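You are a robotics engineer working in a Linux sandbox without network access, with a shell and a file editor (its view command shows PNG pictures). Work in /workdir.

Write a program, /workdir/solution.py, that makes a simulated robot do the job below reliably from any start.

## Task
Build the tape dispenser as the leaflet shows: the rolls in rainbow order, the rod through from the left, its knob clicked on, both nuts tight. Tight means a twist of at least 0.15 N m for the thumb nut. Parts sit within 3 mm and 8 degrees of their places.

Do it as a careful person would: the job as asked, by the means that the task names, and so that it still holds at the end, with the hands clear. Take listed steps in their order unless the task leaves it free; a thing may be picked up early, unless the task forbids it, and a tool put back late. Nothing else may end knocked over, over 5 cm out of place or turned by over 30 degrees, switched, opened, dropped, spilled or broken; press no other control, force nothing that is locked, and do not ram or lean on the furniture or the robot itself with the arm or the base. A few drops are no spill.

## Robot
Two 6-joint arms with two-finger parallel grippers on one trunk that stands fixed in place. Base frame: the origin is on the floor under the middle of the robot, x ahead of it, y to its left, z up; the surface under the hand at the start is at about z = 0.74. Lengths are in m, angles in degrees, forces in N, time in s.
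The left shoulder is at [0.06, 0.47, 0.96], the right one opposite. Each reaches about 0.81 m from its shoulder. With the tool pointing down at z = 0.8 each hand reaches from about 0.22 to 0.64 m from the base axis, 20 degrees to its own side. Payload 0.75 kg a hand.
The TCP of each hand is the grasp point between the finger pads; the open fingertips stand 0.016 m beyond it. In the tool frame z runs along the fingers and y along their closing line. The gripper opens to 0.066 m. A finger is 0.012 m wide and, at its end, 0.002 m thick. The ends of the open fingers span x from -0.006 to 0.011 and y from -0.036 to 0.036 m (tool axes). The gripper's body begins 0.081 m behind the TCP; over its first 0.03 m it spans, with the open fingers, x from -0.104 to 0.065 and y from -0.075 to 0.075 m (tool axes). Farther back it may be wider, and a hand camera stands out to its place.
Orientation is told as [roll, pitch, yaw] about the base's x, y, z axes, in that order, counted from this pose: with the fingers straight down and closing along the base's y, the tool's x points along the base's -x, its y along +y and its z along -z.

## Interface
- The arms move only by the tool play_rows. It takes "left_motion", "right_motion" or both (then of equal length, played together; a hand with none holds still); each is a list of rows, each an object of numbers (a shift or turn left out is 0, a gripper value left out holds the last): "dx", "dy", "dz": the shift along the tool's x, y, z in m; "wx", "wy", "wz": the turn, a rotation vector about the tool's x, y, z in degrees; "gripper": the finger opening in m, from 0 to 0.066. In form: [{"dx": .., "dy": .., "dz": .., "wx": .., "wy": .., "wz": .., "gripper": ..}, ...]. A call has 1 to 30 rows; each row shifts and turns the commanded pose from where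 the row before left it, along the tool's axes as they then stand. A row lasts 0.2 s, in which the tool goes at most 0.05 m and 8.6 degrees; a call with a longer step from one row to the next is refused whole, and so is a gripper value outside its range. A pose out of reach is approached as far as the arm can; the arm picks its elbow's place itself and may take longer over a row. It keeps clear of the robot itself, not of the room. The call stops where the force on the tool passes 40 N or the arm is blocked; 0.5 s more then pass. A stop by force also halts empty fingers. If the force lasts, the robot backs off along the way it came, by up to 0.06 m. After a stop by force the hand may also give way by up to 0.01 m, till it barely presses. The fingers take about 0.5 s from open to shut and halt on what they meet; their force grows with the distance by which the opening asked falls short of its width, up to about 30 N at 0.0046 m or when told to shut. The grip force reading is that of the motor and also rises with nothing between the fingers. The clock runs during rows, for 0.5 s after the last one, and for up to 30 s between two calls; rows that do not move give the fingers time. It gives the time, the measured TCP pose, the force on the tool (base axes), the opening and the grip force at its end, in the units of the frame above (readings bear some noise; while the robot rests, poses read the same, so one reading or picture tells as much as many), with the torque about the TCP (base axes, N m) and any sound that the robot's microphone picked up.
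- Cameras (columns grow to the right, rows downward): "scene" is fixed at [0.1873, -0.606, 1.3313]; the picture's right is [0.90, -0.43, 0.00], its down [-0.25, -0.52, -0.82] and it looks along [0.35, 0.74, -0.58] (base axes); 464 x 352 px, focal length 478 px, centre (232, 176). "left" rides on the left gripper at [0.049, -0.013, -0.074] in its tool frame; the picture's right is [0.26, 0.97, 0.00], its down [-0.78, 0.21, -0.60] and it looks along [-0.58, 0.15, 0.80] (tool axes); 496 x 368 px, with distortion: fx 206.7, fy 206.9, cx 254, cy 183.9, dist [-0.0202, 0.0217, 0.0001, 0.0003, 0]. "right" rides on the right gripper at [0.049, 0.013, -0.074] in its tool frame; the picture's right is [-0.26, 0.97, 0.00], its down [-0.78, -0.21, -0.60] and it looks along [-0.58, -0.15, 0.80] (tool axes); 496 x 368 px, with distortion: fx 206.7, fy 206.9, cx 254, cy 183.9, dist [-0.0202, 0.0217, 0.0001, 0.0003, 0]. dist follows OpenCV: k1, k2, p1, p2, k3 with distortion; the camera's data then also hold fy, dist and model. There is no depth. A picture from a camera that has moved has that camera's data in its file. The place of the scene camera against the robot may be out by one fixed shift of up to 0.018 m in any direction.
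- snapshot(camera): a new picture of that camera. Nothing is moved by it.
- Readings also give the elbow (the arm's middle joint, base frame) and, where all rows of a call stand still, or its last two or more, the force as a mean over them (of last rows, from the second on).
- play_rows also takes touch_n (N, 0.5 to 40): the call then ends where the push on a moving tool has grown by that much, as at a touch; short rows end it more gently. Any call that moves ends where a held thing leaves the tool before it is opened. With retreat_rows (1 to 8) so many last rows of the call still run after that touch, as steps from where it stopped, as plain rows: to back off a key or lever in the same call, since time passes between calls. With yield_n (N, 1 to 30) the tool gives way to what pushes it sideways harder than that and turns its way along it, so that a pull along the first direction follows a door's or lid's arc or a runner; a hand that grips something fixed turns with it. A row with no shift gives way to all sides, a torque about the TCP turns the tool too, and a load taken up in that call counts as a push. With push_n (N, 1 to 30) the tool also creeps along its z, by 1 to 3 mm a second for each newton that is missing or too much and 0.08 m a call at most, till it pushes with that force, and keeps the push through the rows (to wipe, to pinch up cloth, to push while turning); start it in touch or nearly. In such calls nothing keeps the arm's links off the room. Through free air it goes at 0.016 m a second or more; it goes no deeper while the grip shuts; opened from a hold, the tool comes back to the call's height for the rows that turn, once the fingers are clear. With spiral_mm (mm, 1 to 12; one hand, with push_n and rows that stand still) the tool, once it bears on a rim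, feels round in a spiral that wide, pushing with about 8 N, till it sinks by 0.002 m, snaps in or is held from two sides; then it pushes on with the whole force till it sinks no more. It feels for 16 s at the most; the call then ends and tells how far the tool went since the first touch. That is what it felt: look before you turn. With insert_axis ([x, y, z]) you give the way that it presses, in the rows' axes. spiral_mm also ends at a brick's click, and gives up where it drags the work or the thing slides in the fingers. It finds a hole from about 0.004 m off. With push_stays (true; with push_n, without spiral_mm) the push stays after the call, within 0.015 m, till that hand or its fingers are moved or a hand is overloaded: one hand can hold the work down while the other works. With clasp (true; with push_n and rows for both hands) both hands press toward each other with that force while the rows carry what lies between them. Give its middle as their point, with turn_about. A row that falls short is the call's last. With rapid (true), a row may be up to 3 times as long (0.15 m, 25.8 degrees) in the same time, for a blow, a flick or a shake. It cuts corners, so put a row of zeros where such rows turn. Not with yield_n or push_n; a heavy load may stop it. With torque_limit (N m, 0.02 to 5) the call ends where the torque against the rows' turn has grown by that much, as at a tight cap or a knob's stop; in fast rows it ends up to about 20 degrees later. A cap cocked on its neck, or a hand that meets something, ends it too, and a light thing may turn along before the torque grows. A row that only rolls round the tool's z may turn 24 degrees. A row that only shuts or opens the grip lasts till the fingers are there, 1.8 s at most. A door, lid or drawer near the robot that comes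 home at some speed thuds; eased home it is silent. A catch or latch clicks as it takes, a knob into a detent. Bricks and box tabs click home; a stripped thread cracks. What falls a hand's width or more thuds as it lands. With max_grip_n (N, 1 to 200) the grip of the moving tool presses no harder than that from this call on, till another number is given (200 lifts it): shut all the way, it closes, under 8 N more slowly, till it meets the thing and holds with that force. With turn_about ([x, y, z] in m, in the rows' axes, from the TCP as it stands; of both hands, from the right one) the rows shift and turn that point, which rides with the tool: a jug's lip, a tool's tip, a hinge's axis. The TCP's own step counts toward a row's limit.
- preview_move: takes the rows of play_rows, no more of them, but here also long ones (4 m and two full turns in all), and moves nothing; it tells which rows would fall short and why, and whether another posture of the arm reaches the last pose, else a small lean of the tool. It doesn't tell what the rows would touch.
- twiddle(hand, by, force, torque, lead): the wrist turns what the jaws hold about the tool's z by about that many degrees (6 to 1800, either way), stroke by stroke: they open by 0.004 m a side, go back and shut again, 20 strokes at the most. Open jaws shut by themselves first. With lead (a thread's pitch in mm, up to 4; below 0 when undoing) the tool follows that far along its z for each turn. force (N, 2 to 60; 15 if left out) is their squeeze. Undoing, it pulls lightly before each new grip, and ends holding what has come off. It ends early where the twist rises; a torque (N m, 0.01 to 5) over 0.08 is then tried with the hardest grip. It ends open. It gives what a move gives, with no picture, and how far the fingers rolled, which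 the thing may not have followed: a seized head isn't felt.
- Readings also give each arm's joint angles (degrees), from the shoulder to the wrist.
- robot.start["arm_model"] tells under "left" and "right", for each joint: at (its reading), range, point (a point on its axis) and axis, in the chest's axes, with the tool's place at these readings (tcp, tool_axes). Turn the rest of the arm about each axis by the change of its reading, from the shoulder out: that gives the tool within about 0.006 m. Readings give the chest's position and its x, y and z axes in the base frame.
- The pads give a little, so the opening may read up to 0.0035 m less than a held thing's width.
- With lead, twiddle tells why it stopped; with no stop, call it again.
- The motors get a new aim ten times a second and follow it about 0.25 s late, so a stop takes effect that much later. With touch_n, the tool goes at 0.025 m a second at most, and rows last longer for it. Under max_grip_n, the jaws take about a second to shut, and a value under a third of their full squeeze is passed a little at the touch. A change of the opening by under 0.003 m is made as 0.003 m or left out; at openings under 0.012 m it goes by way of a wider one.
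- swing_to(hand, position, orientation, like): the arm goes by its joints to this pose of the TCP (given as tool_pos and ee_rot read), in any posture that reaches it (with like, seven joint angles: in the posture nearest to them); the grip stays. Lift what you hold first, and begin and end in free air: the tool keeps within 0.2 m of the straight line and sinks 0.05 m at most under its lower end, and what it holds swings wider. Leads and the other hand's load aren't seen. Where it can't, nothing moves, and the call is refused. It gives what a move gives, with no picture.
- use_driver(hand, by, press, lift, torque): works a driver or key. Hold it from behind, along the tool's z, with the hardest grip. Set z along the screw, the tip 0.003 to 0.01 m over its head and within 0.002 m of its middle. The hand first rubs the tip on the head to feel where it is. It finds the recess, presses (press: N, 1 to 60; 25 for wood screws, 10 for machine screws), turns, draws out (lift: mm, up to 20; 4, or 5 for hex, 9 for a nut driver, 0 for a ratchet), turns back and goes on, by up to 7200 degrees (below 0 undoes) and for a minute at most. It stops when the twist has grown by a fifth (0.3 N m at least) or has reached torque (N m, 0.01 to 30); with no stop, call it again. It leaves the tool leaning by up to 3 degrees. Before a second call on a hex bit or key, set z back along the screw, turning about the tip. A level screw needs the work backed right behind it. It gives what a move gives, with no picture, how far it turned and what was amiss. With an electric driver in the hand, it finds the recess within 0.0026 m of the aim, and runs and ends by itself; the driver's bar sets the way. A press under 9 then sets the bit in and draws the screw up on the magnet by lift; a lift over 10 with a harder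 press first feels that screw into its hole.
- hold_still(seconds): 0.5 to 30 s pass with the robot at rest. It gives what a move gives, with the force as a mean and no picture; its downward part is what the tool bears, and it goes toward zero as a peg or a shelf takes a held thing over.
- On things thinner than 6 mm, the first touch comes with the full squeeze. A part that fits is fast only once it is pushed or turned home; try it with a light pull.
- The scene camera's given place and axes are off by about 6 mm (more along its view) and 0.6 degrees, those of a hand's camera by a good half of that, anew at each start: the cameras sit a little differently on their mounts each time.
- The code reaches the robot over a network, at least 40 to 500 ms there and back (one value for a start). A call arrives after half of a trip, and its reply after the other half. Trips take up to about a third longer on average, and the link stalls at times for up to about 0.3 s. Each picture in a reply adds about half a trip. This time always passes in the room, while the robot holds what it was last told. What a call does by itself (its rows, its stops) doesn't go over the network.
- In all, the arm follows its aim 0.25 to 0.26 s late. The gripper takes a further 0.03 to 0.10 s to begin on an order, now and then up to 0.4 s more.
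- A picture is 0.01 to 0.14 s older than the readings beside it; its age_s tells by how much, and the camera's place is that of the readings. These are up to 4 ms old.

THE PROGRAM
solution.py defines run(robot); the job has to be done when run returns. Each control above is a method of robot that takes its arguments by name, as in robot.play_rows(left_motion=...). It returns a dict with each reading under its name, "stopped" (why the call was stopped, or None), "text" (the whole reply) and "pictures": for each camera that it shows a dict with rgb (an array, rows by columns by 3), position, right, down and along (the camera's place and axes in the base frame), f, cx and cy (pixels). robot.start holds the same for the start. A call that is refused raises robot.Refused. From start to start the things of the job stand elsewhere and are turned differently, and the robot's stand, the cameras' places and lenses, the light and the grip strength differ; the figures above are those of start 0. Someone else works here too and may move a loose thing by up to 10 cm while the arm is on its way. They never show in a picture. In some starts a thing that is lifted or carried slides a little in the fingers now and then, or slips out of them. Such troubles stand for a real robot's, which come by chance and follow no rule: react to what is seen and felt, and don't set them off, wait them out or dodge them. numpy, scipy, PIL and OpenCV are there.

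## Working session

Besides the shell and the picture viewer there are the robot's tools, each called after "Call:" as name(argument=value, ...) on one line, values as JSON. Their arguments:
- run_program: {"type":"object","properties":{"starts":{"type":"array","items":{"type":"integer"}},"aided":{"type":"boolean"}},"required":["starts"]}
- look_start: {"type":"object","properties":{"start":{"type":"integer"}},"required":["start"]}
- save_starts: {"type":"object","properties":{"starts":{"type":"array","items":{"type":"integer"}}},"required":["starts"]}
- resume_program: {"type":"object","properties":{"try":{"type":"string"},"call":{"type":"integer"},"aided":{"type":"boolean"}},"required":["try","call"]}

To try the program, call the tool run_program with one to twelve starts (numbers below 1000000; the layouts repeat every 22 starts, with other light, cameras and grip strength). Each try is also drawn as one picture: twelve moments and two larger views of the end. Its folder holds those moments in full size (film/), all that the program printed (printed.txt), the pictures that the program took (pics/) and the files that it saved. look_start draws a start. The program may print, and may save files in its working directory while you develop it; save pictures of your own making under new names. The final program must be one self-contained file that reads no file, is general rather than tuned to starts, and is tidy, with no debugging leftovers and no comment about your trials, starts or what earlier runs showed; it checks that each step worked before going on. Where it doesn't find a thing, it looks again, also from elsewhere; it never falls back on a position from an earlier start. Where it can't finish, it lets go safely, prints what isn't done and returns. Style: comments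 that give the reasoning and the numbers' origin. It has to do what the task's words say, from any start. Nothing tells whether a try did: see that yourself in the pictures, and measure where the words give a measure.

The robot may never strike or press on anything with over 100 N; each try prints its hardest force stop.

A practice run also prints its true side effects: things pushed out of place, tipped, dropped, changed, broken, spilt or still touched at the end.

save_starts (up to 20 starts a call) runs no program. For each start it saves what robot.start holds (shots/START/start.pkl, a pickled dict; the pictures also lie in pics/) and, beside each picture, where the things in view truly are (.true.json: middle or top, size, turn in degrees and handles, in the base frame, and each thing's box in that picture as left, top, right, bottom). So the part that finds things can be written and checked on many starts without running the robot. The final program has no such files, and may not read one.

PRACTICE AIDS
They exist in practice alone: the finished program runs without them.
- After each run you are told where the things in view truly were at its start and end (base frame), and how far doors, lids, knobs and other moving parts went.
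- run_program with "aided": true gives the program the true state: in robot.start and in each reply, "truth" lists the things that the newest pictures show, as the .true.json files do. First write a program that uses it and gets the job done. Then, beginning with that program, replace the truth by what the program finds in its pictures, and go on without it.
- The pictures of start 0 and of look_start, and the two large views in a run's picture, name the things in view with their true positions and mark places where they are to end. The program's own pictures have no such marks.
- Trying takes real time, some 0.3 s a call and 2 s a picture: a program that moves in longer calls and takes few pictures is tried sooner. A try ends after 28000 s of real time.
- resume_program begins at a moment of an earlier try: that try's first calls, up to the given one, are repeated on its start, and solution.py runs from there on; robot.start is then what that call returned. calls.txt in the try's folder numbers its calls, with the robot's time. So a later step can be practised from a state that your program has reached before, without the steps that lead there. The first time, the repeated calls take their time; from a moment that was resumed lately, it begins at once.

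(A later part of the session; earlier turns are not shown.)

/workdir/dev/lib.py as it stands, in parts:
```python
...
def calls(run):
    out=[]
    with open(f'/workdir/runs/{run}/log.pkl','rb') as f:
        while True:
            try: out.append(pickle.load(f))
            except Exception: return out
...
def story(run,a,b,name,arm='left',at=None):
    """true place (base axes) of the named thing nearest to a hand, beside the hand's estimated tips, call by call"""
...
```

```bash
cd /workdir && cat > tmp/x.py <<'E'
import sys; sys.path.insert(0,'/workdir/dev')
from lib import *
for d in sorted(glob.glob('runs/021_*')):
    L=calls(d[5:]); out=[]; back=[]
    for n,l in enumerate(L):
        if l['k'].get('torque_limit')==.2 and not l['r']['stopped']:
            a='right' if 'right_motion' in l['k'] else 'left'; out.append(l['r'][a+'_wrist_torque'][2]); g=l['r'][a+'_grip_force']
    print(d[5:],np.percentile(out,[0,10,50,90,100]),g)
for d in sorted(glob.glob('runs/017_*')):
    L=calls(d[5:])
    for n,l in enumerate(L):
        if l['k'].get('torque_limit') and l['r']['stopped']:
            a='right' if 'right_motion' in l['k'] else 'left'
            print(d[5:],n,[(L[k]['k'].get('torque_limit'),L[k]['r'][a+'_joint angles'][6],L[k]['r'][a+'_wrist_torque'][2]) for k in range(n-1,min(n+9,len(L))) if a+'_width' in L[k]['r']]); break
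E
python tmp/x.py | cut -c1-400
```

```text
021_start22 [-0.03 -0.02  0.08  0.14  0.17] 26.1
021_start24 [-0.03  0.00  0.05  0.13  0.18] 32.9
021_start29 [-0.05 -0.03  0.08  0.14  0.16] 24.7
021_start31 [-0.05 -0.03  0.05  0.10  0.15] 32.6
021_start33 [-0.07 -0.01  0.06  0.12  0.14] 24.8
021_start34 [-0.06 -0.02  0.06  0.11  0.14] 33.0
021_start35 [-0.07 -0.01  0.08  0.14  0.15] 25.8
021_start41 [ 0.04  0.06  0.11  0.15  0.16] 20.8
017_start11 240 [(None, 158.8, -0.01), (0.2, -7.8, -0.19), (None, -6.8, -0.07), (0.35, -21.5, -0.06), (None, -21.4, -0.03), (None, -21.3, -0.01), (None, -21.3, 0.02), (None, -21.4, -0.07), (None, -0.8, -0.02)]
017_start7 237 [(None, -160.0, 0.04), (0.2, -3.5, -0.1), (None, -4.1, 0.01), (0.35, 10.1, -0.05), (None, 9.8, -0.02), (None, 9.8, 0.01), (None, 9.3, 0.05), (None, 9.4, -0.01), (None, -151.0, -0.07)]
```

```bash
cd /workdir && ./v 021_start24 0 999 && cp tmp/a.png tmp/b.png; R=021 W=150 ./p 29 215 272; echo; R=021 W=150 ./p 41 395 435
```

```text
#215 see lr base 0.87/548 d0.2,0.0 | red rol 0.80/112 d0.2,0.3
#215 feed 3 aim [0.5 0.6 -0.0] start [0.4 0.8 -0.7]
#218 see lr base 0.87/526 d0.2,0.0 | red rol 0.82/108 d0.3,0.4
#218 gone [1.1 0.9 -3.8] [-4.9 6.8 9.4]
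#221 feed 4 aim [0.2 1.0 -0.0] start [0.1 0.8 -1.7]
#224 see lr base 0.88/550 d0.1,0.0 | red rol 0.80/108 d0.1,0.6 > d0.1,0.6
#224 gone [0.3 1.2 -3.6] [0.0 1.2 9.9]
#229 feed 5 aim [-1.3 1.4 0.0] start [-0.9 0.7 -0.2]
#232 see lr base 0.88/519 d0.3,0.0 | red rol 0.79/114 d0.3,0.4 > d0.3,0.4
#232 gone [-0.4 1.7 -3.8] [4.9 -4.9 10.2]
#235 see lr base 0.88/551 d0.2,0.1 | red rol 0.78/115 d0.1,1.7 > d0.1,1.7
#238 feed 6 aim [-0.8 1.9 0.0] start [-0.8 1.9 -0.9]
#241 see lr base 0.88/529 d0.1,0.1 | red rol 0.79/113 d0.2,0.2 > d0.2,0.2
#241 gone [-0.6 2.3 -4.0] [0.2 0.8 9.8]
#246 feed 7 aim [-0.2 -0.7 0.0] start [-0.7 -1.0 -1.6]
#249 see lr base 0.89/553 d0.1,0.0 | red rol 0.79/112 d0.2,1.9 > d0.2,1.9
#249 gone [0.0 -0.2 -4.3] [-2.3 4.5 10.3]
#251 feed 8 aim [-0.0 2.0 0.0] start [-0.2 0.7 -1.5]
#254 see lr base 0.89/553 d0.2,0.1 | red rol 0.81/113 d0.1,0.9
#254 gone [-0.3 0.7 -4.0] [-3.0 4.8 9.8]
#257 see lr base 0.89/537 d0.0,0.0 | red rol 0.80/113 d0.4,0.3 > d0.4,0.3
#260 feed 9 aim [0.4 0.2 -0.0] start [0.5 -0.9 -1.6]
#263 see lr base 0.90/552 d0.3,0.0 | red rol 0.80/106 d0.2,0.2
#263 gone [0.7 -0.9 -4.0] [1.6 -0.7 11.1]
#265 feed 10 aim [1.1 4.6 -0.0] start [0.9 5.1 -0.4]
#267 feed 11 aim [0.0 0.0 0.0] start [0.2 0.5 0.3]
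#270 see lr base 0.89/554 d0.1,0.0 | red rol 0.83/106 d0.3,1.4
#270 gone [0.7 1.3 -4.0] [0.1 -0.7 7.9]
Looking again: the red roll does not go home
#270 == STATE trouble t=577 cpu=46 mem=255

#395 grip end plate [-0.9 0.6 0.3 -0.1 0.0 -0.3] width 8.0 of 9
#401 see lr base 0.90/1024 d0.2,0.2 | end pla 0.85/113 d0.9,0.4
#405 see lr base 0.91/901 d0.1,0.0 | end pla 0.82/92 d0.6,0.3
#405 feed 0 aim [0.0 0.0 0.0] start [0.2 0.1 -0.4]
#406 gone [0.2 0.3 -9.2] [1.4 2.8 5.5]
#407 plate [-0.6 -0.5 4.5 0.3 0.2 0.1]
#409 see lr base 0.93/756 d0.1,0.1 | end pla 0.90/51 d0.6,0.4
#409 plate [-0.5 -0.1 4.1 0.4 -0.2 0.3]
#414 see lr base 0.90/1059 d0.1,0.0 | end pla 0.88/75 d0.4,0.7 | red rol 0.97/32 d0.4,0.2
#414 rests end plate [-0.1 0.1 -0.4 0.1 -0.7 0.1]
#414 == STATE t=793 cpu=49 mem=231
#414 fetch end plate left 0.1 lean 0 to base [80.5 24.0 33.0]
#417 see l plate r 0.98/177 d0.9,0.0 | end pla 1.00/24 d0.6,0.6
#422 grip end plate [0.6 -0.1 -0.5 -0.3 0.2 0.0] width 8.0 of 9
#428 see lr base 0.91/881 d0.2,0.0 | end pla 0.79/92 d0.4,0.4 > d3.2,5.5
#433 LOW end plate 0.37/79 [-0.1 3.8 0.8 2.8 0.4 -0.4]
#433 see lr base 0.90/813 d0.1,0.1 | end pla 0.37/79 d3.9,2.8 > d15.0,7.1
Looking again: the end plate does not go home
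#433 == STATE trouble t=832 cpu=50 mem=231
```

View /workdir/tmp/b.png

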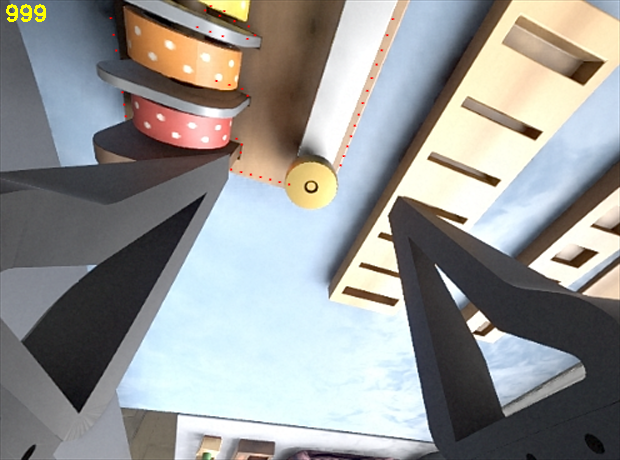

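```bash
cd /workdir && cat > tmp/x.py <<'E'
import sys; sys.path.insert(0,'/workdir/dev')
from lib import *
story('021_start29',186,226,'roll','left',215)
print()
story('021_start41',418,440,'end plate','left',428)
E
python tmp/x.py | cut -c1-170; R=021 W=150 ./p 29 176 212;  R=021 W=150 ./p 29 271 300; R=021 W=150 ./p 41 434 470; ./v 021_start29 50 218 224 249
```

```text
186 [-63.6 22.6 82.0 -1.0 1.0] tips [-64.4 32.0 80.2] z [ 0.34 -0.01] w 41.3 [-13.8 18.8 1.3] base [315.0 -75.0] -110.0
190 [-63.6 22.6 41.0 -2.0 1.0] tips [-64.8 32.3 39.7] z [ 0.35 -0.03] w 41.3 [-11.9 13.9 4.4] base [315.0 -75.0] -110.0
193 [-63.6 22.6 42.0 -2.0 2.0] tips [-64.1 32.0 40.3] z [ 0.35 -0.03] w 41.3 [-11.7 13.4 1.3] base [315.0 -75.0] -110.0
194 [-63.0 23.9 37.0 -2.0 2.0] tips [-63.6 33.0 35.3] z [ 0.36 -0.03] w 41.3 [0.1 0.5 9.6] base [315.0 -75.0] -110.0
197 [-64.2 21.3 38.0 -2.0 5.0] tips [-65.1 30.3 36.7] z [ 0.40 -0.04] w 41.3 [-2.9 1.4 3.9] base [315.0 -75.0] -110.0
198 [-63.6 22.6 38.0 -2.0 5.0] tips [-64.2 32.1 36.4] z [ 0.40 -0.03] w 41.3 [4.5 -6.7 1.1] base [315.0 -75.0] -110.0
199 [-63.6 22.6 40.0 -2.0 5.0] tips [-63.9 32.2 38.3] z [ 0.40 -0.03] w 41.3 [-9.8 11.4 -0.5] base [315.0 -75.0] -110.0
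200 [-63.6 22.6 40.0 -2.0 5.0] tips [-64.0 32.3 38.5] z [ 0.40 -0.03] w 41.3 [-0.5 0.2 0.5] base [315.0 -75.0] -110.0
201 [-63.6 22.6 40.0 -2.0 5.0] tips [-64.0 32.5 38.6] z [ 0.40 -0.03] w 41.3 [-0.9 1.1 0.2] base [315.0 -75.0] -110.0
202 [-63.9 23.6 40.0 -2.0 5.0] tips [-64.1 32.6 38.6] z [ 0.40 -0.03] w 41.3 [-2.0 0.0 -0.3] base [315.0 -75.0] -110.0
203 [-63.0 23.9 36.0 -2.0 5.0] tips [-64.2 33.0 34.9] z [ 0.41 -0.03] w 41.3 [-2.5 4.6 10.4] base [315.0 -75.0] -110.0
206 [-64.2 21.3 37.0 -2.0 5.0] tips [-64.4 30.7 35.8] z [ 0.41 -0.03] w 41.3 [-4.6 5.7 2.3] base [315.0 -75.0] -110.0
207 [-63.8 20.4 37.0 -2.0 5.0] tips [-65.1 29.9 35.7] z [ 0.40 -0.03] w 41.3 [4.4 -6.6 -8.9] base [315.0 -75.0] -110.0
208 [-64.2 21.3 38.0 -2.0 5.0] tips [-64.5 30.7 36.3] z [ 0.41 -0.03] w 41.3 [11.8 -13.5 -7.1] base [315.0 -75.0] -110.0
209 [-63.2 21.7 39.0 -2.0 5.0] tips [-64.4 31.1 37.2] z [ 0.41 -0.02] w 41.3 [2.3 -5.3 -7.9] base [315.0 -75.0] -110.0
210 [-63.2 21.7 36.0 -2.0 5.0] tips [-64.1 31.3 35.2] z [ 0.41 -0.02] w 41.3 [-6.9 11.3 10.0] base [315.0 -75.0] -110.0
213 [-63.4 22.8 40.0 -1.0 5.0] tips [-64.5 32.0 38.3] z [ 0.40 -0.02] w 41.3 [0.0 1.4 4.4] base [315.0 -75.0] -111.0
216 [-62.4 23.2 36.0 -1.0 5.0] tips [-63.6 32.3 35.0] z [ 0.41 -0.02] w 41.3 [-4.9 6.8 9.4] base [315.0 -75.0] -111.0
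219 [-64.3 22.4 38.0 -1.0 5.0] tips [-64.9 31.6 36.0] z [ 0.40 -0.01] w 41.3 [-8.0 9.6 3.3] base [315.0 -75.0] -111.0
220 [-63.4 22.8 38.0 0.0 5.0] tips [-64.6 32.1 36.3] z [ 0.40 -0.01] w 41.3 [-1.7 2.4 -7.9] base [315.0 -75.0] -111.0
221 [-63.7 23.7 39.0 0.0 5.0] tips [-64.5 32.2 37.1] z [ 0.40 -0.01] w 41.3 [13.9 -18.7 -7.9] base [315.0 -75.0] -111.0
222 [-63.4 22.8 36.0 0.0 5.0] tips [-64.3 32.5 35.1] z [ 0.40 -0.01] w 41.3 [0.0 1.2 9.9] base [315.0 -75.0] -111.0
225 [-65.2 22.1 38.0 0.0 5.0] tips [-66.9 31.4 37.0] z [ 0.40 -0.00] w 41.3 [4.0 -5.0 3.0] base [315.0 -75.0] -111.0

418 [69.6 -149.5 36.0 2.0 0.0] tips [73.4 -147.5 74.9] z [ 0.00  0.00] w 17.8 [2.2 -1.2 5.9] base [260.0 97.0] 86.0
419 [69.6 -149.5 36.0 2.0 0.0] tips [72.7 -147.4 74.1] z [-0.00  0.00] w 17.8 [1.6 -2.3 1.7] base [260.0 97.0] 86.0
420 [69.6 -149.5 36.0 2.0 0.0] tips [72.9 -147.7 58.8] z [-0.00  0.00] w 17.8 [1.4 -2.5 6.0] base [260.0 97.0] 86.0
421 [69.6 -149.5 36.0 2.0 0.0] tips [71.8 -148.8 58.4] z [-0.01 -0.00] w 17.8 [-0.4 0.1 1.4] base [260.0 97.0] 86.0
422 [69.6 -149.5 36.0 2.0 0.0] tips [71.8 -148.8 58.4] z [-0.01 -0.00] w 8.0 [1.7 -1.3 1.0] base [260.0 97.0] 86.0
423 [69.6 -149.5 85.0 2.0 0.0] tips [71.9 -148.5 107.5] z [-0.00  0.01] w 8.0 [-1.7 0.6 -9.7] base [260.0 97.0] 86.0
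425 [79.5 23.6 103.0 0.0 9.0] tips [81.4 21.0 125.0] z [ 0.00  0.15] w 8.0 [9.8 -13.0 -2.5] base [260.0 97.0] 86.0
429 [78.7 21.5 91.0 -3.0 8.0] tips [82.2 19.9 112.4] z [-0.06  0.13] w 8.0 [8.7 -14.4 -2.8] base [260.0 97.0] 86.0
430 [78.6 22.5 90.0 -3.0 9.0] tips [81.2 21.0 112.2] z [-0.06  0.13] w 8.0 [5.8 -9.0 -1.9] base [260.0 97.0] 86.0
431 [76.0 16.3 81.0 -3.0 13.0] tips [77.9 13.3 88.3] z [-0.09  0.10] w 8.2 [4.4 0.6 26.2] base [260.0 97.0] 86.0
435 [353.6 -10.4 270.0 -4.0 2.0] tips [355.6 -11.5 277.0] z [-0.01 -0.07] w 8.0 [13.1 -3.0 3.1] base [260.0 97.0] 86.0
#178 see lr base 0.92/778 d0.1,0.0 | violet 0.86/87 d0.8,1.2
#178 rests violet roll [0.7 0.3 -0.1 -0.0 0.9 -0.7]
#178 == STATE t=430 cpu=41 mem=255
#178 fetch red roll left 1.1 lean 20 to base [-65.0 24.0 31.0]
#181 see l roll ra 0.90/222 d0.9,0.3 | red rol 0.90/60 d0.4,0.7
#184 grip red roll [-0.5 0.2 0.3 -0.1 -0.1 -0.0] width 41.3 of 42
#189 see lr base 0.90/565 d0.4,0.0 | red rol 0.80/115 d0.5,1.2
#192 see lr base 0.86/586 d0.2,0.0 | red rol 0.82/114 d0.7,2.2
#193 feed 0 aim [0.0 0.0 0.0] start [0.0 0.0 1.3]
#196 see lr base 0.87/567 d0.2,0.0 | red rol 0.79/108 d0.2,1.2 > d0.2,1.2
#196 gone [0.2 1.0 -3.6] [0.1 0.5 9.6]
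#202 feed 1 aim [0.0 -0.0 0.0] start [0.6 0.5 -0.3]
#205 see lr base 0.88/559 d0.1,0.0 | red rol 0.83/109 d0.1,0.7
#205 gone [0.3 0.8 -4.0] [-2.5 4.6 10.4]
#209 feed 2 aim [0.1 0.0 -0.0] start [0.2 -1.0 -1.8]
#212 see lr base 0.90/551 d0.0,0.0 | red rol 0.79/111 d0.1,0.1 > d0.1,0.1
#212 gone [0.6 -0.8 -3.8] [-6.9 11.3 10.0]
#277 see lr base 0.92/715 d0.4,0.0 | red rol 0.65/115 d0.4,3.7 > d0.4,3.7
#280 see lr base 0.91/675 d0.2,0.0 | red rol 0.76/107 d0.5,1.0 > d0.5,1.0
#281 feed 0 aim [0.0 0.0 0.0] start [0.1 0.5 0.4]
#284 see lr base 0.91/665 d0.2,0.0 | red rol 0.77/101 d0.2,0.0 > d0.2,0.0
#284 gone [0.2 1.0 -3.9] [-2.4 2.5 9.2]
#286 feed 1 aim [-0.0 0.0 0.0] start [0.5 0.4 -1.2]
#289 see lr base 0.91/662 d0.2,0.0 | red rol 0.84/100 d0.2,0.6
#289 gone [1.0 0.6 -3.8] [1.3 -1.6 7.9]
#290 feed 2 aim [-0.3 0.1 0.0] start [0.3 -0.1 0.3]
#293 see lr base 0.92/661 d0.0,0.0 | red rol 0.83/101 d0.1,0.4
#293 gone [0.9 0.8 -3.8] [0.1 0.6 9.2]
#296 see lr base 0.90/677 d0.1,0.0 | red rol 0.83/104 d0.2,0.8
#300 feed 3 aim [0.2 2.5 -0.0] start [0.4 2.6 -0.6]
#462 see lr base 0.83/1129 d0.7,0.2 | plate r 0.95/1156 d0.5,0.1 | roll ra 0.88/1384 d0.9,0.2 | rest 0.83/1453 d0.4,0.1 | end pla 0.83/126 d0.5,0.5 | 
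#466 see lr plate r 0.90/370 d0.1,0.1 | end pla 0.90/106 d0.6,1.3
#469 feed 0 aim [0.0 0.0 0.0] start [-0.0 1.5 0.1]
#470 gone [-0.4 1.5 -8.4] [3.0 -3.5 5.9]
```

View /workdir/tmp/a.png

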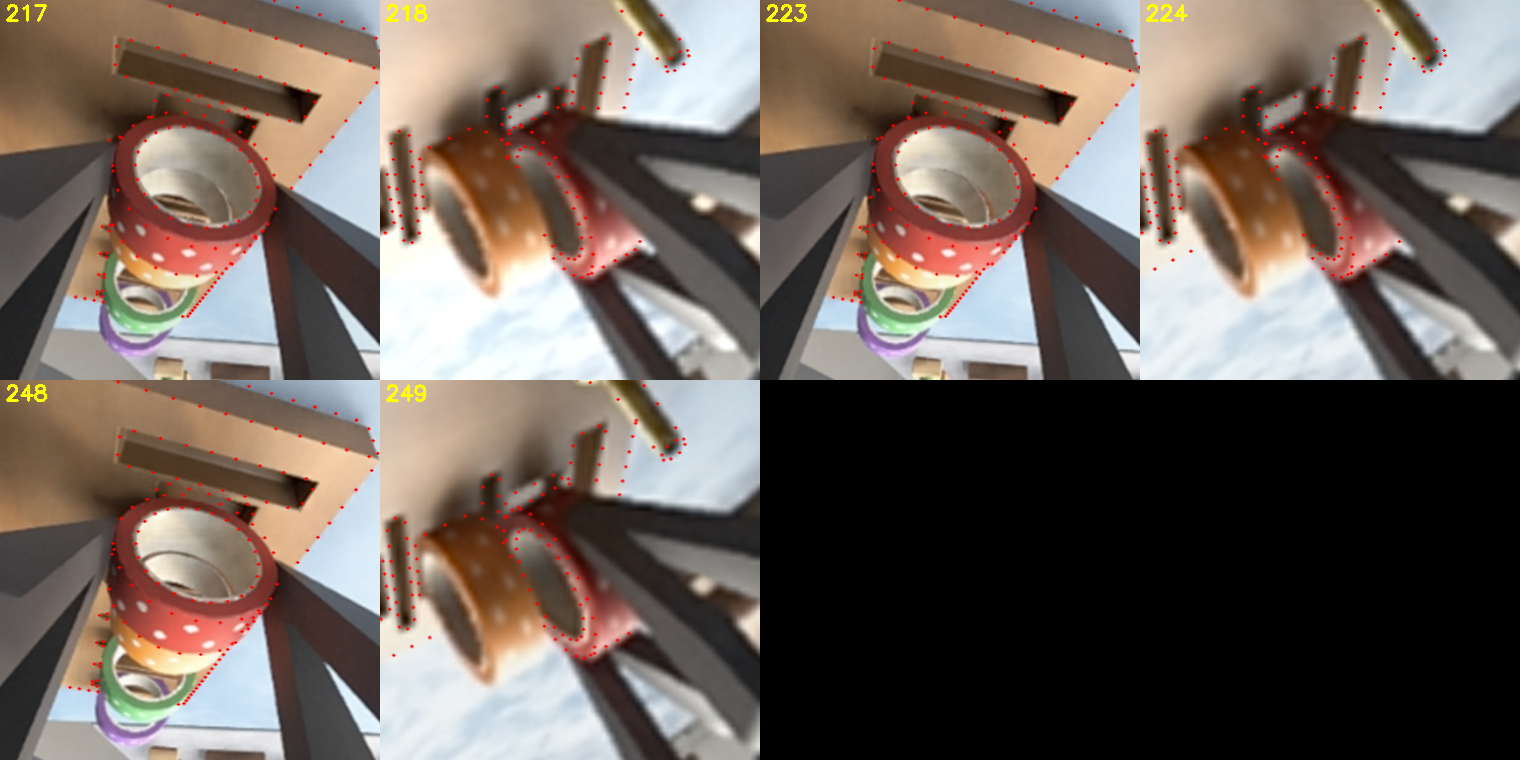

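```bash
cd /workdir && grep -n "def track" -A62 src/45_find.py; ./v 021_start41 55 428 433
```

```text
256:    def track(self, thing):
257-        """Follow a thing that may have moved a little. False if it is not there, None if it is out of sight."""
258-        world, saved, pose, doubt = self.world, self.world.save(), thing.pose, play_of(thing)
259-        seat = next((seat for seat in seats_on(world.things, thing.kind) if seat.carrier is thing.parent and seat.has(thing, 13, 30)), None)
260-        if seat and seat.has(thing):  # starting from the seat each time, errors cannot add up
261-            world.set(thing, seat.pose, doubt / 1.5, seat.carrier)
262-        else:
263-            world.loosen(thing, doubt)
264-        share, count = self.fit(thing, self.views_of(pose, 10), 6)
265-        trace_track(self, thing, pose, share, count)
266-        if count >= 12 and share < convincing(thing) + 0.1:
267-            if seat:
268-                share = self.seated(thing, seat, share + 0.04, 0.7 * count) or share
269-            if not thing.fast:
270-                others = [other for other in world.things if other is not thing and (other.kind == thing.kind or seat and thing.kind == "roll")]
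271-                share = self.around(thing, pose, doubt, others, share, 0.7 * count) or share
272-            trace_track(self, thing, pose, share, 0)
273-        if count < 12 or share < min(convincing(thing) - 0.1, 0.55 if thing.parent else 1):
274-            world.restore(saved, self.pictures)
275-            return None if count < 12 or thing.fast else False
276-        return True
277-
278-    def take_stock(self):
279-        """Check each known thing and search for the others: the carriers first, as their bare wood shows up the parts."""
280-        world, arms_before = self.world, self.world.covariance[:36, :36].copy()
281-        for group in (world.kit[:len(CARRIERS)], world.kit[len(CARRIERS):]):
282-            for thing in group:
283-                if thing in world.things and thing.parent not in world.arms and self.track(thing) is False:
284-                    world.forget(thing)
285-            self.carve()
286-            for near in (False, True):
287-                for thing in group:
288-                    if thing not in world.things and not (near and thing.local is EYE):
289-                        self.find(thing, thing.pose[:3, 3] if near else None)
290-        # The search has used each picture many times over, so the estimate is made once more from its old doubts.
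291-        for thing in world.things:
292-            world.set(thing, thing.pose, play_of(thing), thing.parent)
293-        world.covariance = block_diag(arms_before, *(world.covariance[thing.columns, thing.columns] for thing in world.kit))
294-        world.adjust(self.pictures, world.things, 3)
295-        if len({picture.arm for picture in self.pictures}) > 1:  # one hand alone sees too little of the table
296-            world.clutter = self.clutter()
297-        rolls = world.all("roll")
298-        for roll in rolls:
299-            if roll.hue is None or roll.parent not in (world.kit[0], *world.arms):  # in these, little of it shows
300-                roll.hue = self.hue_of(roll)
301-        hues = np.array([roll.hue for roll in rolls])
302-        for k, number in zip(*linear_sum_assignment(np.abs(hues[:, None] - HUES) ** 2)):
303-            rolls[k].number, rolls[k].name = number, RAINBOW[number] + " roll"
304-
305-    def hue_of(self, roll):
306-        """The hue of a roll's tape, as a complex number of size 1."""
307-        normals = turn(X, SPINS)[:, :3, 2] @ roll.pose[:3, :3].T
308-        spots, tints = roll.pose[:3, 3] + 21 * MM * normals, []
309-        for picture in self.views_of(roll.pose, 10):
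310-            index = picture.index(picture.project(spots))
311-            facing = (dot(normals, unit(picture.pose[:3, 3] - spots)) > 0.3) & (normals[:, 2] > normals[:, 2].max() - 0.4)
312-            tints.extend(picture.tints()[index][facing & ~picture.hidden[index] & ~self.world.screened(picture, spots)])
313-        return np.exp(1j * np.angle(middle(tints))) if tints else 0
314-
315-
316-def turns_of(kind, random=None):
317-    """A thing's plain ways to lie, at every yaw; with a random source, leaning ones."""
318-    turns = combine(turn(Z, np.arange(0, 360, 4 if kind in LONG else 10)), RESTS[kind])
```

View /workdir/tmp/a.png

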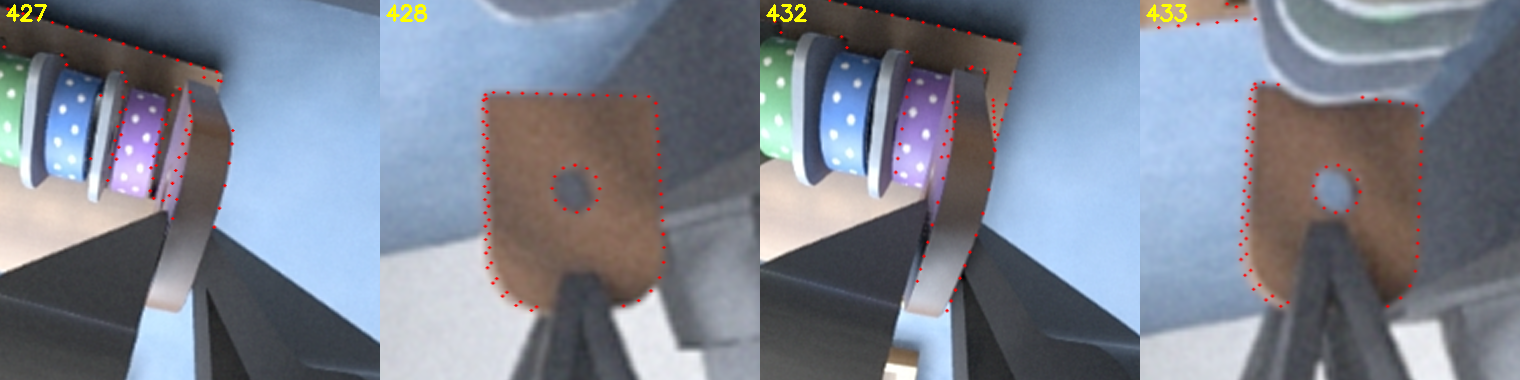

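```bash
cd /workdir && sed -n 1,255p src/45_find.py; sed -n 316,330p src/45_find.py
```

```text
# ---------------------------------------------------------------------------- finding things

# The air over the table, in cells of 4 mm at some heights (mm).
CELL = 4 * MM
GRID = np.moveaxis(np.mgrid[0.16:0.84:CELL, -0.52:0.52:CELL], 0, -1)
LEVELS = np.array([2, 6, 10, 15, 21, 28, 36, 46, 58, 72, 86, 100])
LEVEL_OF = np.abs(np.arange(101)[:, None] - LEVELS).argmin(1)
HUES = np.exp(1j * np.radians([0, 27, 55, 130, 215, 275]))  # of the rainbow's colours


def cell_of(points):
    cells = np.clip((points[..., :2] - GRID[0, 0]) / CELL + 0.5, 0, np.subtract(GRID.shape[:2], 1)).astype(np.int32)
    return cells[..., 0], cells[..., 1]


def disc(radius):
    return cv2.getStructuringElement(cv2.MORPH_ELLIPSE, (2 * radius + 1,) * 2)


def middle(tints):
    return complex(np.median(np.real(tints)), np.median(np.imag(tints)))


def tops_of(things):
    """The height (mm) of these things over each cell."""
    tops = np.zeros(GRID.shape[:2], np.float32)
    for thing in things:
        for hull in [] if isinstance(thing.parent, Arm) else thing.shape.hulls:
            corners = carry(thing.pose, hull.corners)
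            outline = cv2.convexHull(np.stack(cell_of(corners)[::-1], -1))
            tops = np.maximum(tops, cv2.fillConvexPoly(0 * tops, outline, (corners[:, 2].max() - TABLE) / MM))
    return tops


def mismatch(shape, poses, pictures, samples, cap, plain=None):
    """For each pose: how far its edges lie from like edges in the pictures, as a share of the cap (pixels).

    plain lists for each picture the edge samples that nothing hides, where that is known.
    """
    plain = plain or [np.arange(len(shape.edges))] * len(pictures)
    rows = np.unique(np.concatenate([[0], *plain]))
    rows = np.unique(rows[np.linspace(0, len(rows) - 1, samples).astype(int)])
    # A pose that is hardly seen must not win, so each starts with a few poor samples.
    total, count = np.full(len(poses), 0.3 * len(rows)), np.full(len(poses), 0.4 * len(rows))
    for picture, unhidden in zip(pictures, plain):
        between = inv(picture.pose) @ poses
        shown = np.flatnonzero(picture.inside(picture.pixels(between[:, :3, 3]), -10))
        for near in np.array_split(shown, len(shown) // 1500 + 1):
            turned = np.swapaxes(between[near, :3, :3], 1, 2)
            places, tangents, seen = shape.facing(-dot(turned, between[near, None, :3, 3]), rows)
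            places, tangents = carry(between[near], places), tangents @ turned
            along = tangents[..., :2] * places[..., 2:] - places[..., :2] * tangents[..., 2:]
            bins = np.rint(np.arctan2(along[..., 0], -along[..., 1]) / np.pi * EDGE_BINS).astype(int) % EDGE_BINS
            distance = picture.edge_distance[(bins, *picture.index(picture.pixels(places)))]
            seen &= (distance < 255) & np.isin(rows, unhidden)
            total[near] += (np.minimum(distance / (4 * cap), 1) * seen).sum(1)
            count[near] += seen.sum(1)
    return total / count


def apart(kind, poses, pose):
    """How far (m) each of the poses leaves a thing's corners from where one pose has them, its symmetry aside."""
    corners = np.vstack([hull.corners for hull in SHAPES[kind].hulls])
    return KDTree(carry(pose, corners)).query(carry(poses, corners[::3]))[0].max(-1)


def convincing(thing):
    """The share of edge samples that a true pose finds at least; a wrong one finds up to half by chance.

    A rack is found before its load, which hides many of its edges.
    """
    return 0.52 if thing.kind in CARRIERS[1:] else 0.7


class Clutter:
    """How high the things that are not part of the kit stand, at the most."""

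    def __init__(self, heights):
        self.heights = heights.astype(np.float32)
        self.distances = cv2.distanceTransform((heights == 0).astype(np.uint8), cv2.DIST_L2, 3) * CELL

    def height(self, points):
        heights = self.heights[cell_of(points)]
        return np.where(heights > 0, TABLE + heights * MM, 0)

    def distance(self, points):
        return self.distances[cell_of(points)]


class Search:
    """Finds things anywhere in a set of pictures that were taken while nothing moved."""

    def __init__(self, world, pictures):
        self.world, self.pictures = world, pictures
        self.seen = self.full = None

    def mat_tint(self, arm):
        """The commonest colour that a camera sees on the middle of the table."""
        if arm not in self.world.mat:
            spots = np.insert(GRID[30:110:4, 65:195:4].reshape(-1, 2), 2, TABLE, 1)
            tints = np.concatenate([np.where(picture.hidden, np.nan, picture.tints())[picture.index(picture.project(spots))]
                                    for picture in self.pictures if picture.arm is arm])
            tints = tints[~np.isnan(tints)]
            self.world.mat[arm] = max(tints[::len(tints) // 200 + 1], key=lambda tint: (np.abs(tints - tint) < 0.09).sum())
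        return self.world.mat[arm]

    def background(self, picture):
        """Mask of the bare mat, and of the bare wood of the base and the racks."""
        tints, bright = picture.tints(), picture.rgb.mean(2)
        relative = tints / self.mat_tint(picture.arm)
        mask = (np.abs(relative.real - 1.12) < 0.58) & (np.abs(relative.imag) < 0.22)
        parts = picture.cover([(thing.shape, thing.pose_in(picture)) for thing in self.world.things if thing.kind not in CARRIERS], 1)
        for carrier in self.world.all(*CARRIERS):
            bare = picture.cover([(carrier.shape, carrier.pose)], 0) & ~parts & ~picture.hidden
            if bare.any():
                mask |= bare & (np.abs(tints - middle(tints[bare])) < 0.16) & (bright > 0.55 * np.median(bright[bare]))
        return mask

    def carve(self):
        """A cell is empty if the background shows through it; full is the belief, from 0 to 1, that it is not."""
        seen, empty = np.zeros((2, len(LEVELS), *GRID.shape[:2]), np.float32)
        for picture in self.pictures:
            told = ~picture.hidden & (picture.rgb[..., 2] < 250)
            background = self.background(picture) & told
            for k, level in enumerate(LEVELS):
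                index = picture.index(picture.project(np.insert(GRID, 2, TABLE + level * MM, 2)))
                seen[k] += told[index]
                empty[k] += background[index]
        self.seen = seen[0] >= 2
        self.full = np.clip(1 - 2.5 * empty / (seen + 0.1), 0, 1)
        self.full[:2] = self.full[:3].max(0)  # the sides of metal parts mirror the mat

    def clutter(self):
        """What fills cells and is no known thing."""
        heights = np.r_[0, LEVELS + 4][np.cumprod(self.full > 0.6, 0).sum(0)].astype(np.float32)
        heights[(cv2.dilate(tops_of(self.world.things), disc(2)) > 0) | (heights < 8)] = 0
        heights[GRID[..., 0] < (BEAM_X + 25) * MM] = 0  # the beam hides this strip
        # Specks are dropped; gaps are closed where a spot of the mat's colour has carved into something.
        return Clutter(cv2.morphologyEx(cv2.morphologyEx(heights, cv2.MORPH_OPEN, disc(3)), cv2.MORPH_CLOSE, disc(4)))

    def guesses(self, kind, turns, count, piled, near):
        """The likeliest poses for a thing that lies, turned in one of the given ways, on the table or piled on known things."""
        tops = tops_of(self.world.things)
        unknown = self.full * (LEVELS[:, None, None] > cv2.dilate(tops, disc(1)))
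        # Leaflets and other mats are wider than any thing of the kit; only near a lost thing are they searched.
        allowed = cv2.morphologyEx(unknown[0], cv2.MORPH_OPEN, disc(19 if kind in CARRIERS else 9)) < 0.5
        if near is not None:
            allowed = (allowed | piled) & (norm(GRID - near[:2]) < 0.14)
        wanted = self.seen & allowed & (cv2.morphologyEx(unknown[:8 if piled else 2].max(0), cv2.MORPH_CLOSE, disc(5)) > 0.3)
        stride = 2 if kind in LONG else 1
        cells = np.argwhere(wanted[::stride, ::stride]) * stride
        tops, unknown = np.pad(cv2.erode(tops, disc(1)) * piled, 40), np.pad(unknown * allowed, ((0,), (40,), (40,)))
        strides, shape = np.array([tops.shape[1], 1]), SHAPES[kind]
        some = self.world.random.permutation(len(shape.inset(0)))[:40]
        places, layers, best = ((cells + 40) @ strides)[:, None], np.array([shape.inset(by)[some] for by in (0, 3, -8)]), []
        for turned in turns:
            points = carry(turned, layers)
            under, inside, outside = places + (np.rint(points[..., :2] / CELL).astype(int) @ strides)[:, None]
            rise = (tops.take(under) - points[0, :, 2] / MM).max(1)
            levels = tops.size * LEVEL_OF.take((rise[:, None] + points[1:, None, :, 2] / MM).astype(int), mode="clip")
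            score = (2 * unknown.take(inside + levels[0]) - unknown.take(outside + levels[1])).mean(1)
            keep = np.argsort(-score)[:10 * count // len(turns)]
            best.append((score[keep], shift(np.c_[GRID[tuple(cells[keep].T)], TABLE + rise[keep] * MM]) @ turned))
        scores, poses = (np.concatenate(each) for each in zip(*best))
        # No single spot may take up all guesses: each further one there counts a little less.
        spots = np.rint(poses[:, :2, 3] / 0.03) @ (100, 1)
        order = np.lexsort((-scores, spots))
        scores[order] -= 5 * (np.arange(len(order)) - np.searchsorted(spots[order], spots[order])) / count
        return poses[np.argsort(-scores)[:count]]

    def refine(self, kind, poses, doubt, others, plain=None):
        """The few poses, unlike each other and inside none of the others, that fit best after a random walk downhill."""
        shape = SHAPES[kind]

        def fittest(poses, costs, count):
            poses, chosen = poses[np.argsort(costs)[:30 * count]], []
            for other in others:
                cores = carry(inv(other.pose) @ poses, shape.inset(6)[::3])
                poses = poses[np.min([hull.distance(cores).min(1) for hull in other.shape.hulls], 0) > -1 * MM]
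            while len(poses) and len(chosen) < count:
                chosen.append(poses[0])
                poses = poses[apart(kind, poses, poses[0]) > 7 * MM]
            return np.reshape(chosen, (-1, 4, 4))

        poses = fittest(poses, mismatch(shape, poses, self.pictures, 30, 7, plain), 12)
        for size in np.geomspace(0.9, 0.2, 8):
            steps = self.world.random.normal(size=(len(poses), 24, 6)) @ doubt.T * size
            steps[:, 0] = 0
            tried = poses[:, None] @ screw(steps)
            costs = mismatch(shape, tried.reshape(-1, 4, 4), self.pictures, 80, 2 + 3 * size, plain).reshape(-1, 24)
            poses, costs = tried[np.arange(len(poses)), costs.argmin(1)], costs.min(1)
        return fittest(poses, costs, 3)

    def views_of(self, pose, count):
        """The pictures that show a place largest."""
        spots = carry(pose, np.outer((-0.02, 0, 0.02), X))
        return sorted(self.pictures, key=lambda picture: norm(picture.pose[:3, 3] - spots[1])
                      + picture.hidden[picture.index(picture.project(spots))].mean())[:count]

    def fit(self, thing, pictures, reach=5):
        """Pull a thing onto its edges, helped by what rides on it. Returns the share of samples that found an edge, and their number."""
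        world = self.world
        riders = {rider: rider.local for rider in world.things if rider.parent is thing}
        for rider in riders:
            world.set(rider, rider.pose, RIDING, thing)
        shares, counts = np.transpose(list(world.adjust(pictures, [thing, *riders], reach).values()))
        for rider, local in riders.items():  # most are seen too poorly to be moved for good
            world.set(rider, thing.pose @ local, RIDING, thing)
        return max(shares @ counts / max(counts.sum(), 1), shares[0] * (counts[0] > 60)), counts.sum()

    def accept(self, thing, poses, doubt, parent, least, samples=None, enough=1.0):
        """Take the pose whose share of edges found is most over its least, if any is. Returns the share, or 0."""
        world, saved, best = self.world, self.world.save(), (-0.02, 0, None)
        for pose, needed in zip(poses, np.broadcast_to(least, len(poses))):
            pictures = self.views_of(pose, 20 if thing.kind in CARRIERS else 8)
            world.set(thing, pose, doubt, parent)
            share, count = self.fit(thing, pictures)
            trace_try(thing, pose, share, count)
            if count >= (samples or len(thing.shape.edges)) and share - needed > best[0] + 0.02:
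                best = share - needed, share, world.save()
            world.restore(saved, pictures)
            if best[1] > enough:
                break
        world.restore(best[2] or saved, self.pictures)
        return best[1]

    def seated(self, thing, seat, least, samples=None):
        return self.accept(thing, combine(seat.pose, IN_SEAT.get(thing.kind, EYE)), ANYHOW / 3, seat.carrier, least, samples, 0.8)

    def find(self, thing, near=None):
        """Look in the free seats first, then for the thing lying plainly, then for it leaning on something.

        A lost thing may also hang where it left the hand, or be poorly seen between its neighbours.
        """
        world, kind, least = self.world, thing.kind, convincing(thing)
        seats = sorted(free_seats(world, kind), key=lambda seat: mismatch(thing.shape, seat.pose[None], self.pictures, 200, 4)[0])
        doubt = ON_TABLE if kind in CARRIERS else ANYHOW
        ways = (turns_of(kind), 1000, False), (turns_of(kind, world.random), 12000, True)
        return (any(self.seated(thing, seat, least) for seat in seats[:2])
                or any(self.accept(thing, self.refine(kind, self.guesses(kind, *way, near), doubt, world.things), doubt, None, least)
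                       for way in ways)
                or near is not None and (self.around(thing, thing.pose, doubt / 2, [] if kind in LONG else world.things)
                                         or any(self.seated(thing, seat, least - 0.1) for seat in seats if seat.has(thing, 13, 30))))

    def around(self, thing, pose, doubt, others, rival=0.0, samples=None):
        """Search up to four times as far round a pose as the thing is expected to move.

        The farther off a find is, the more clearly it has to beat the share that a rival fit has reached.
        """
        plain = [self.world.visible(picture, [thing])[0][0] for picture in self.pictures] if samples else None
        steps = self.world.random.normal(size=(1500, 6)) @ doubt.T * np.linspace(1, 4, 1500)[:, None]
        poses = self.refine(thing.kind, pose @ screw(steps), doubt, others, plain)
        margins = np.array([min(0.02 + 0.01 * norm((found - pose)[:3, 3]) / MM + 0.01 * skew(thing.kind, found, pose), 0.3) for found in poses])
        return self.accept(thing, poses, doubt, thing.parent, np.maximum(rival + margins, convincing(thing)), samples)

def turns_of(kind, random=None):
    """A thing's plain ways to lie, at every yaw; with a random source, leaning ones."""
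    turns = combine(turn(Z, np.arange(0, 360, 4 if kind in LONG else 10)), RESTS[kind])
    turns[:, :3, 3] = 0
    if random and kind not in CARRIERS:
        leans = random.normal(size=(700, 6)) * spread(0, (8, 8, 2) if kind in LONG else (25, 25, 5))
        return screw(leans) @ turns[random.integers(len(turns), size=len(leans))]
    chosen = []
    while len(turns):
        chosen.append(turns[0])
        turns = turns[angle_between(turns[:, None], combine(turns[0], SYMMETRY[kind])).min(1) > 1]
    return np.array(chosen)
```

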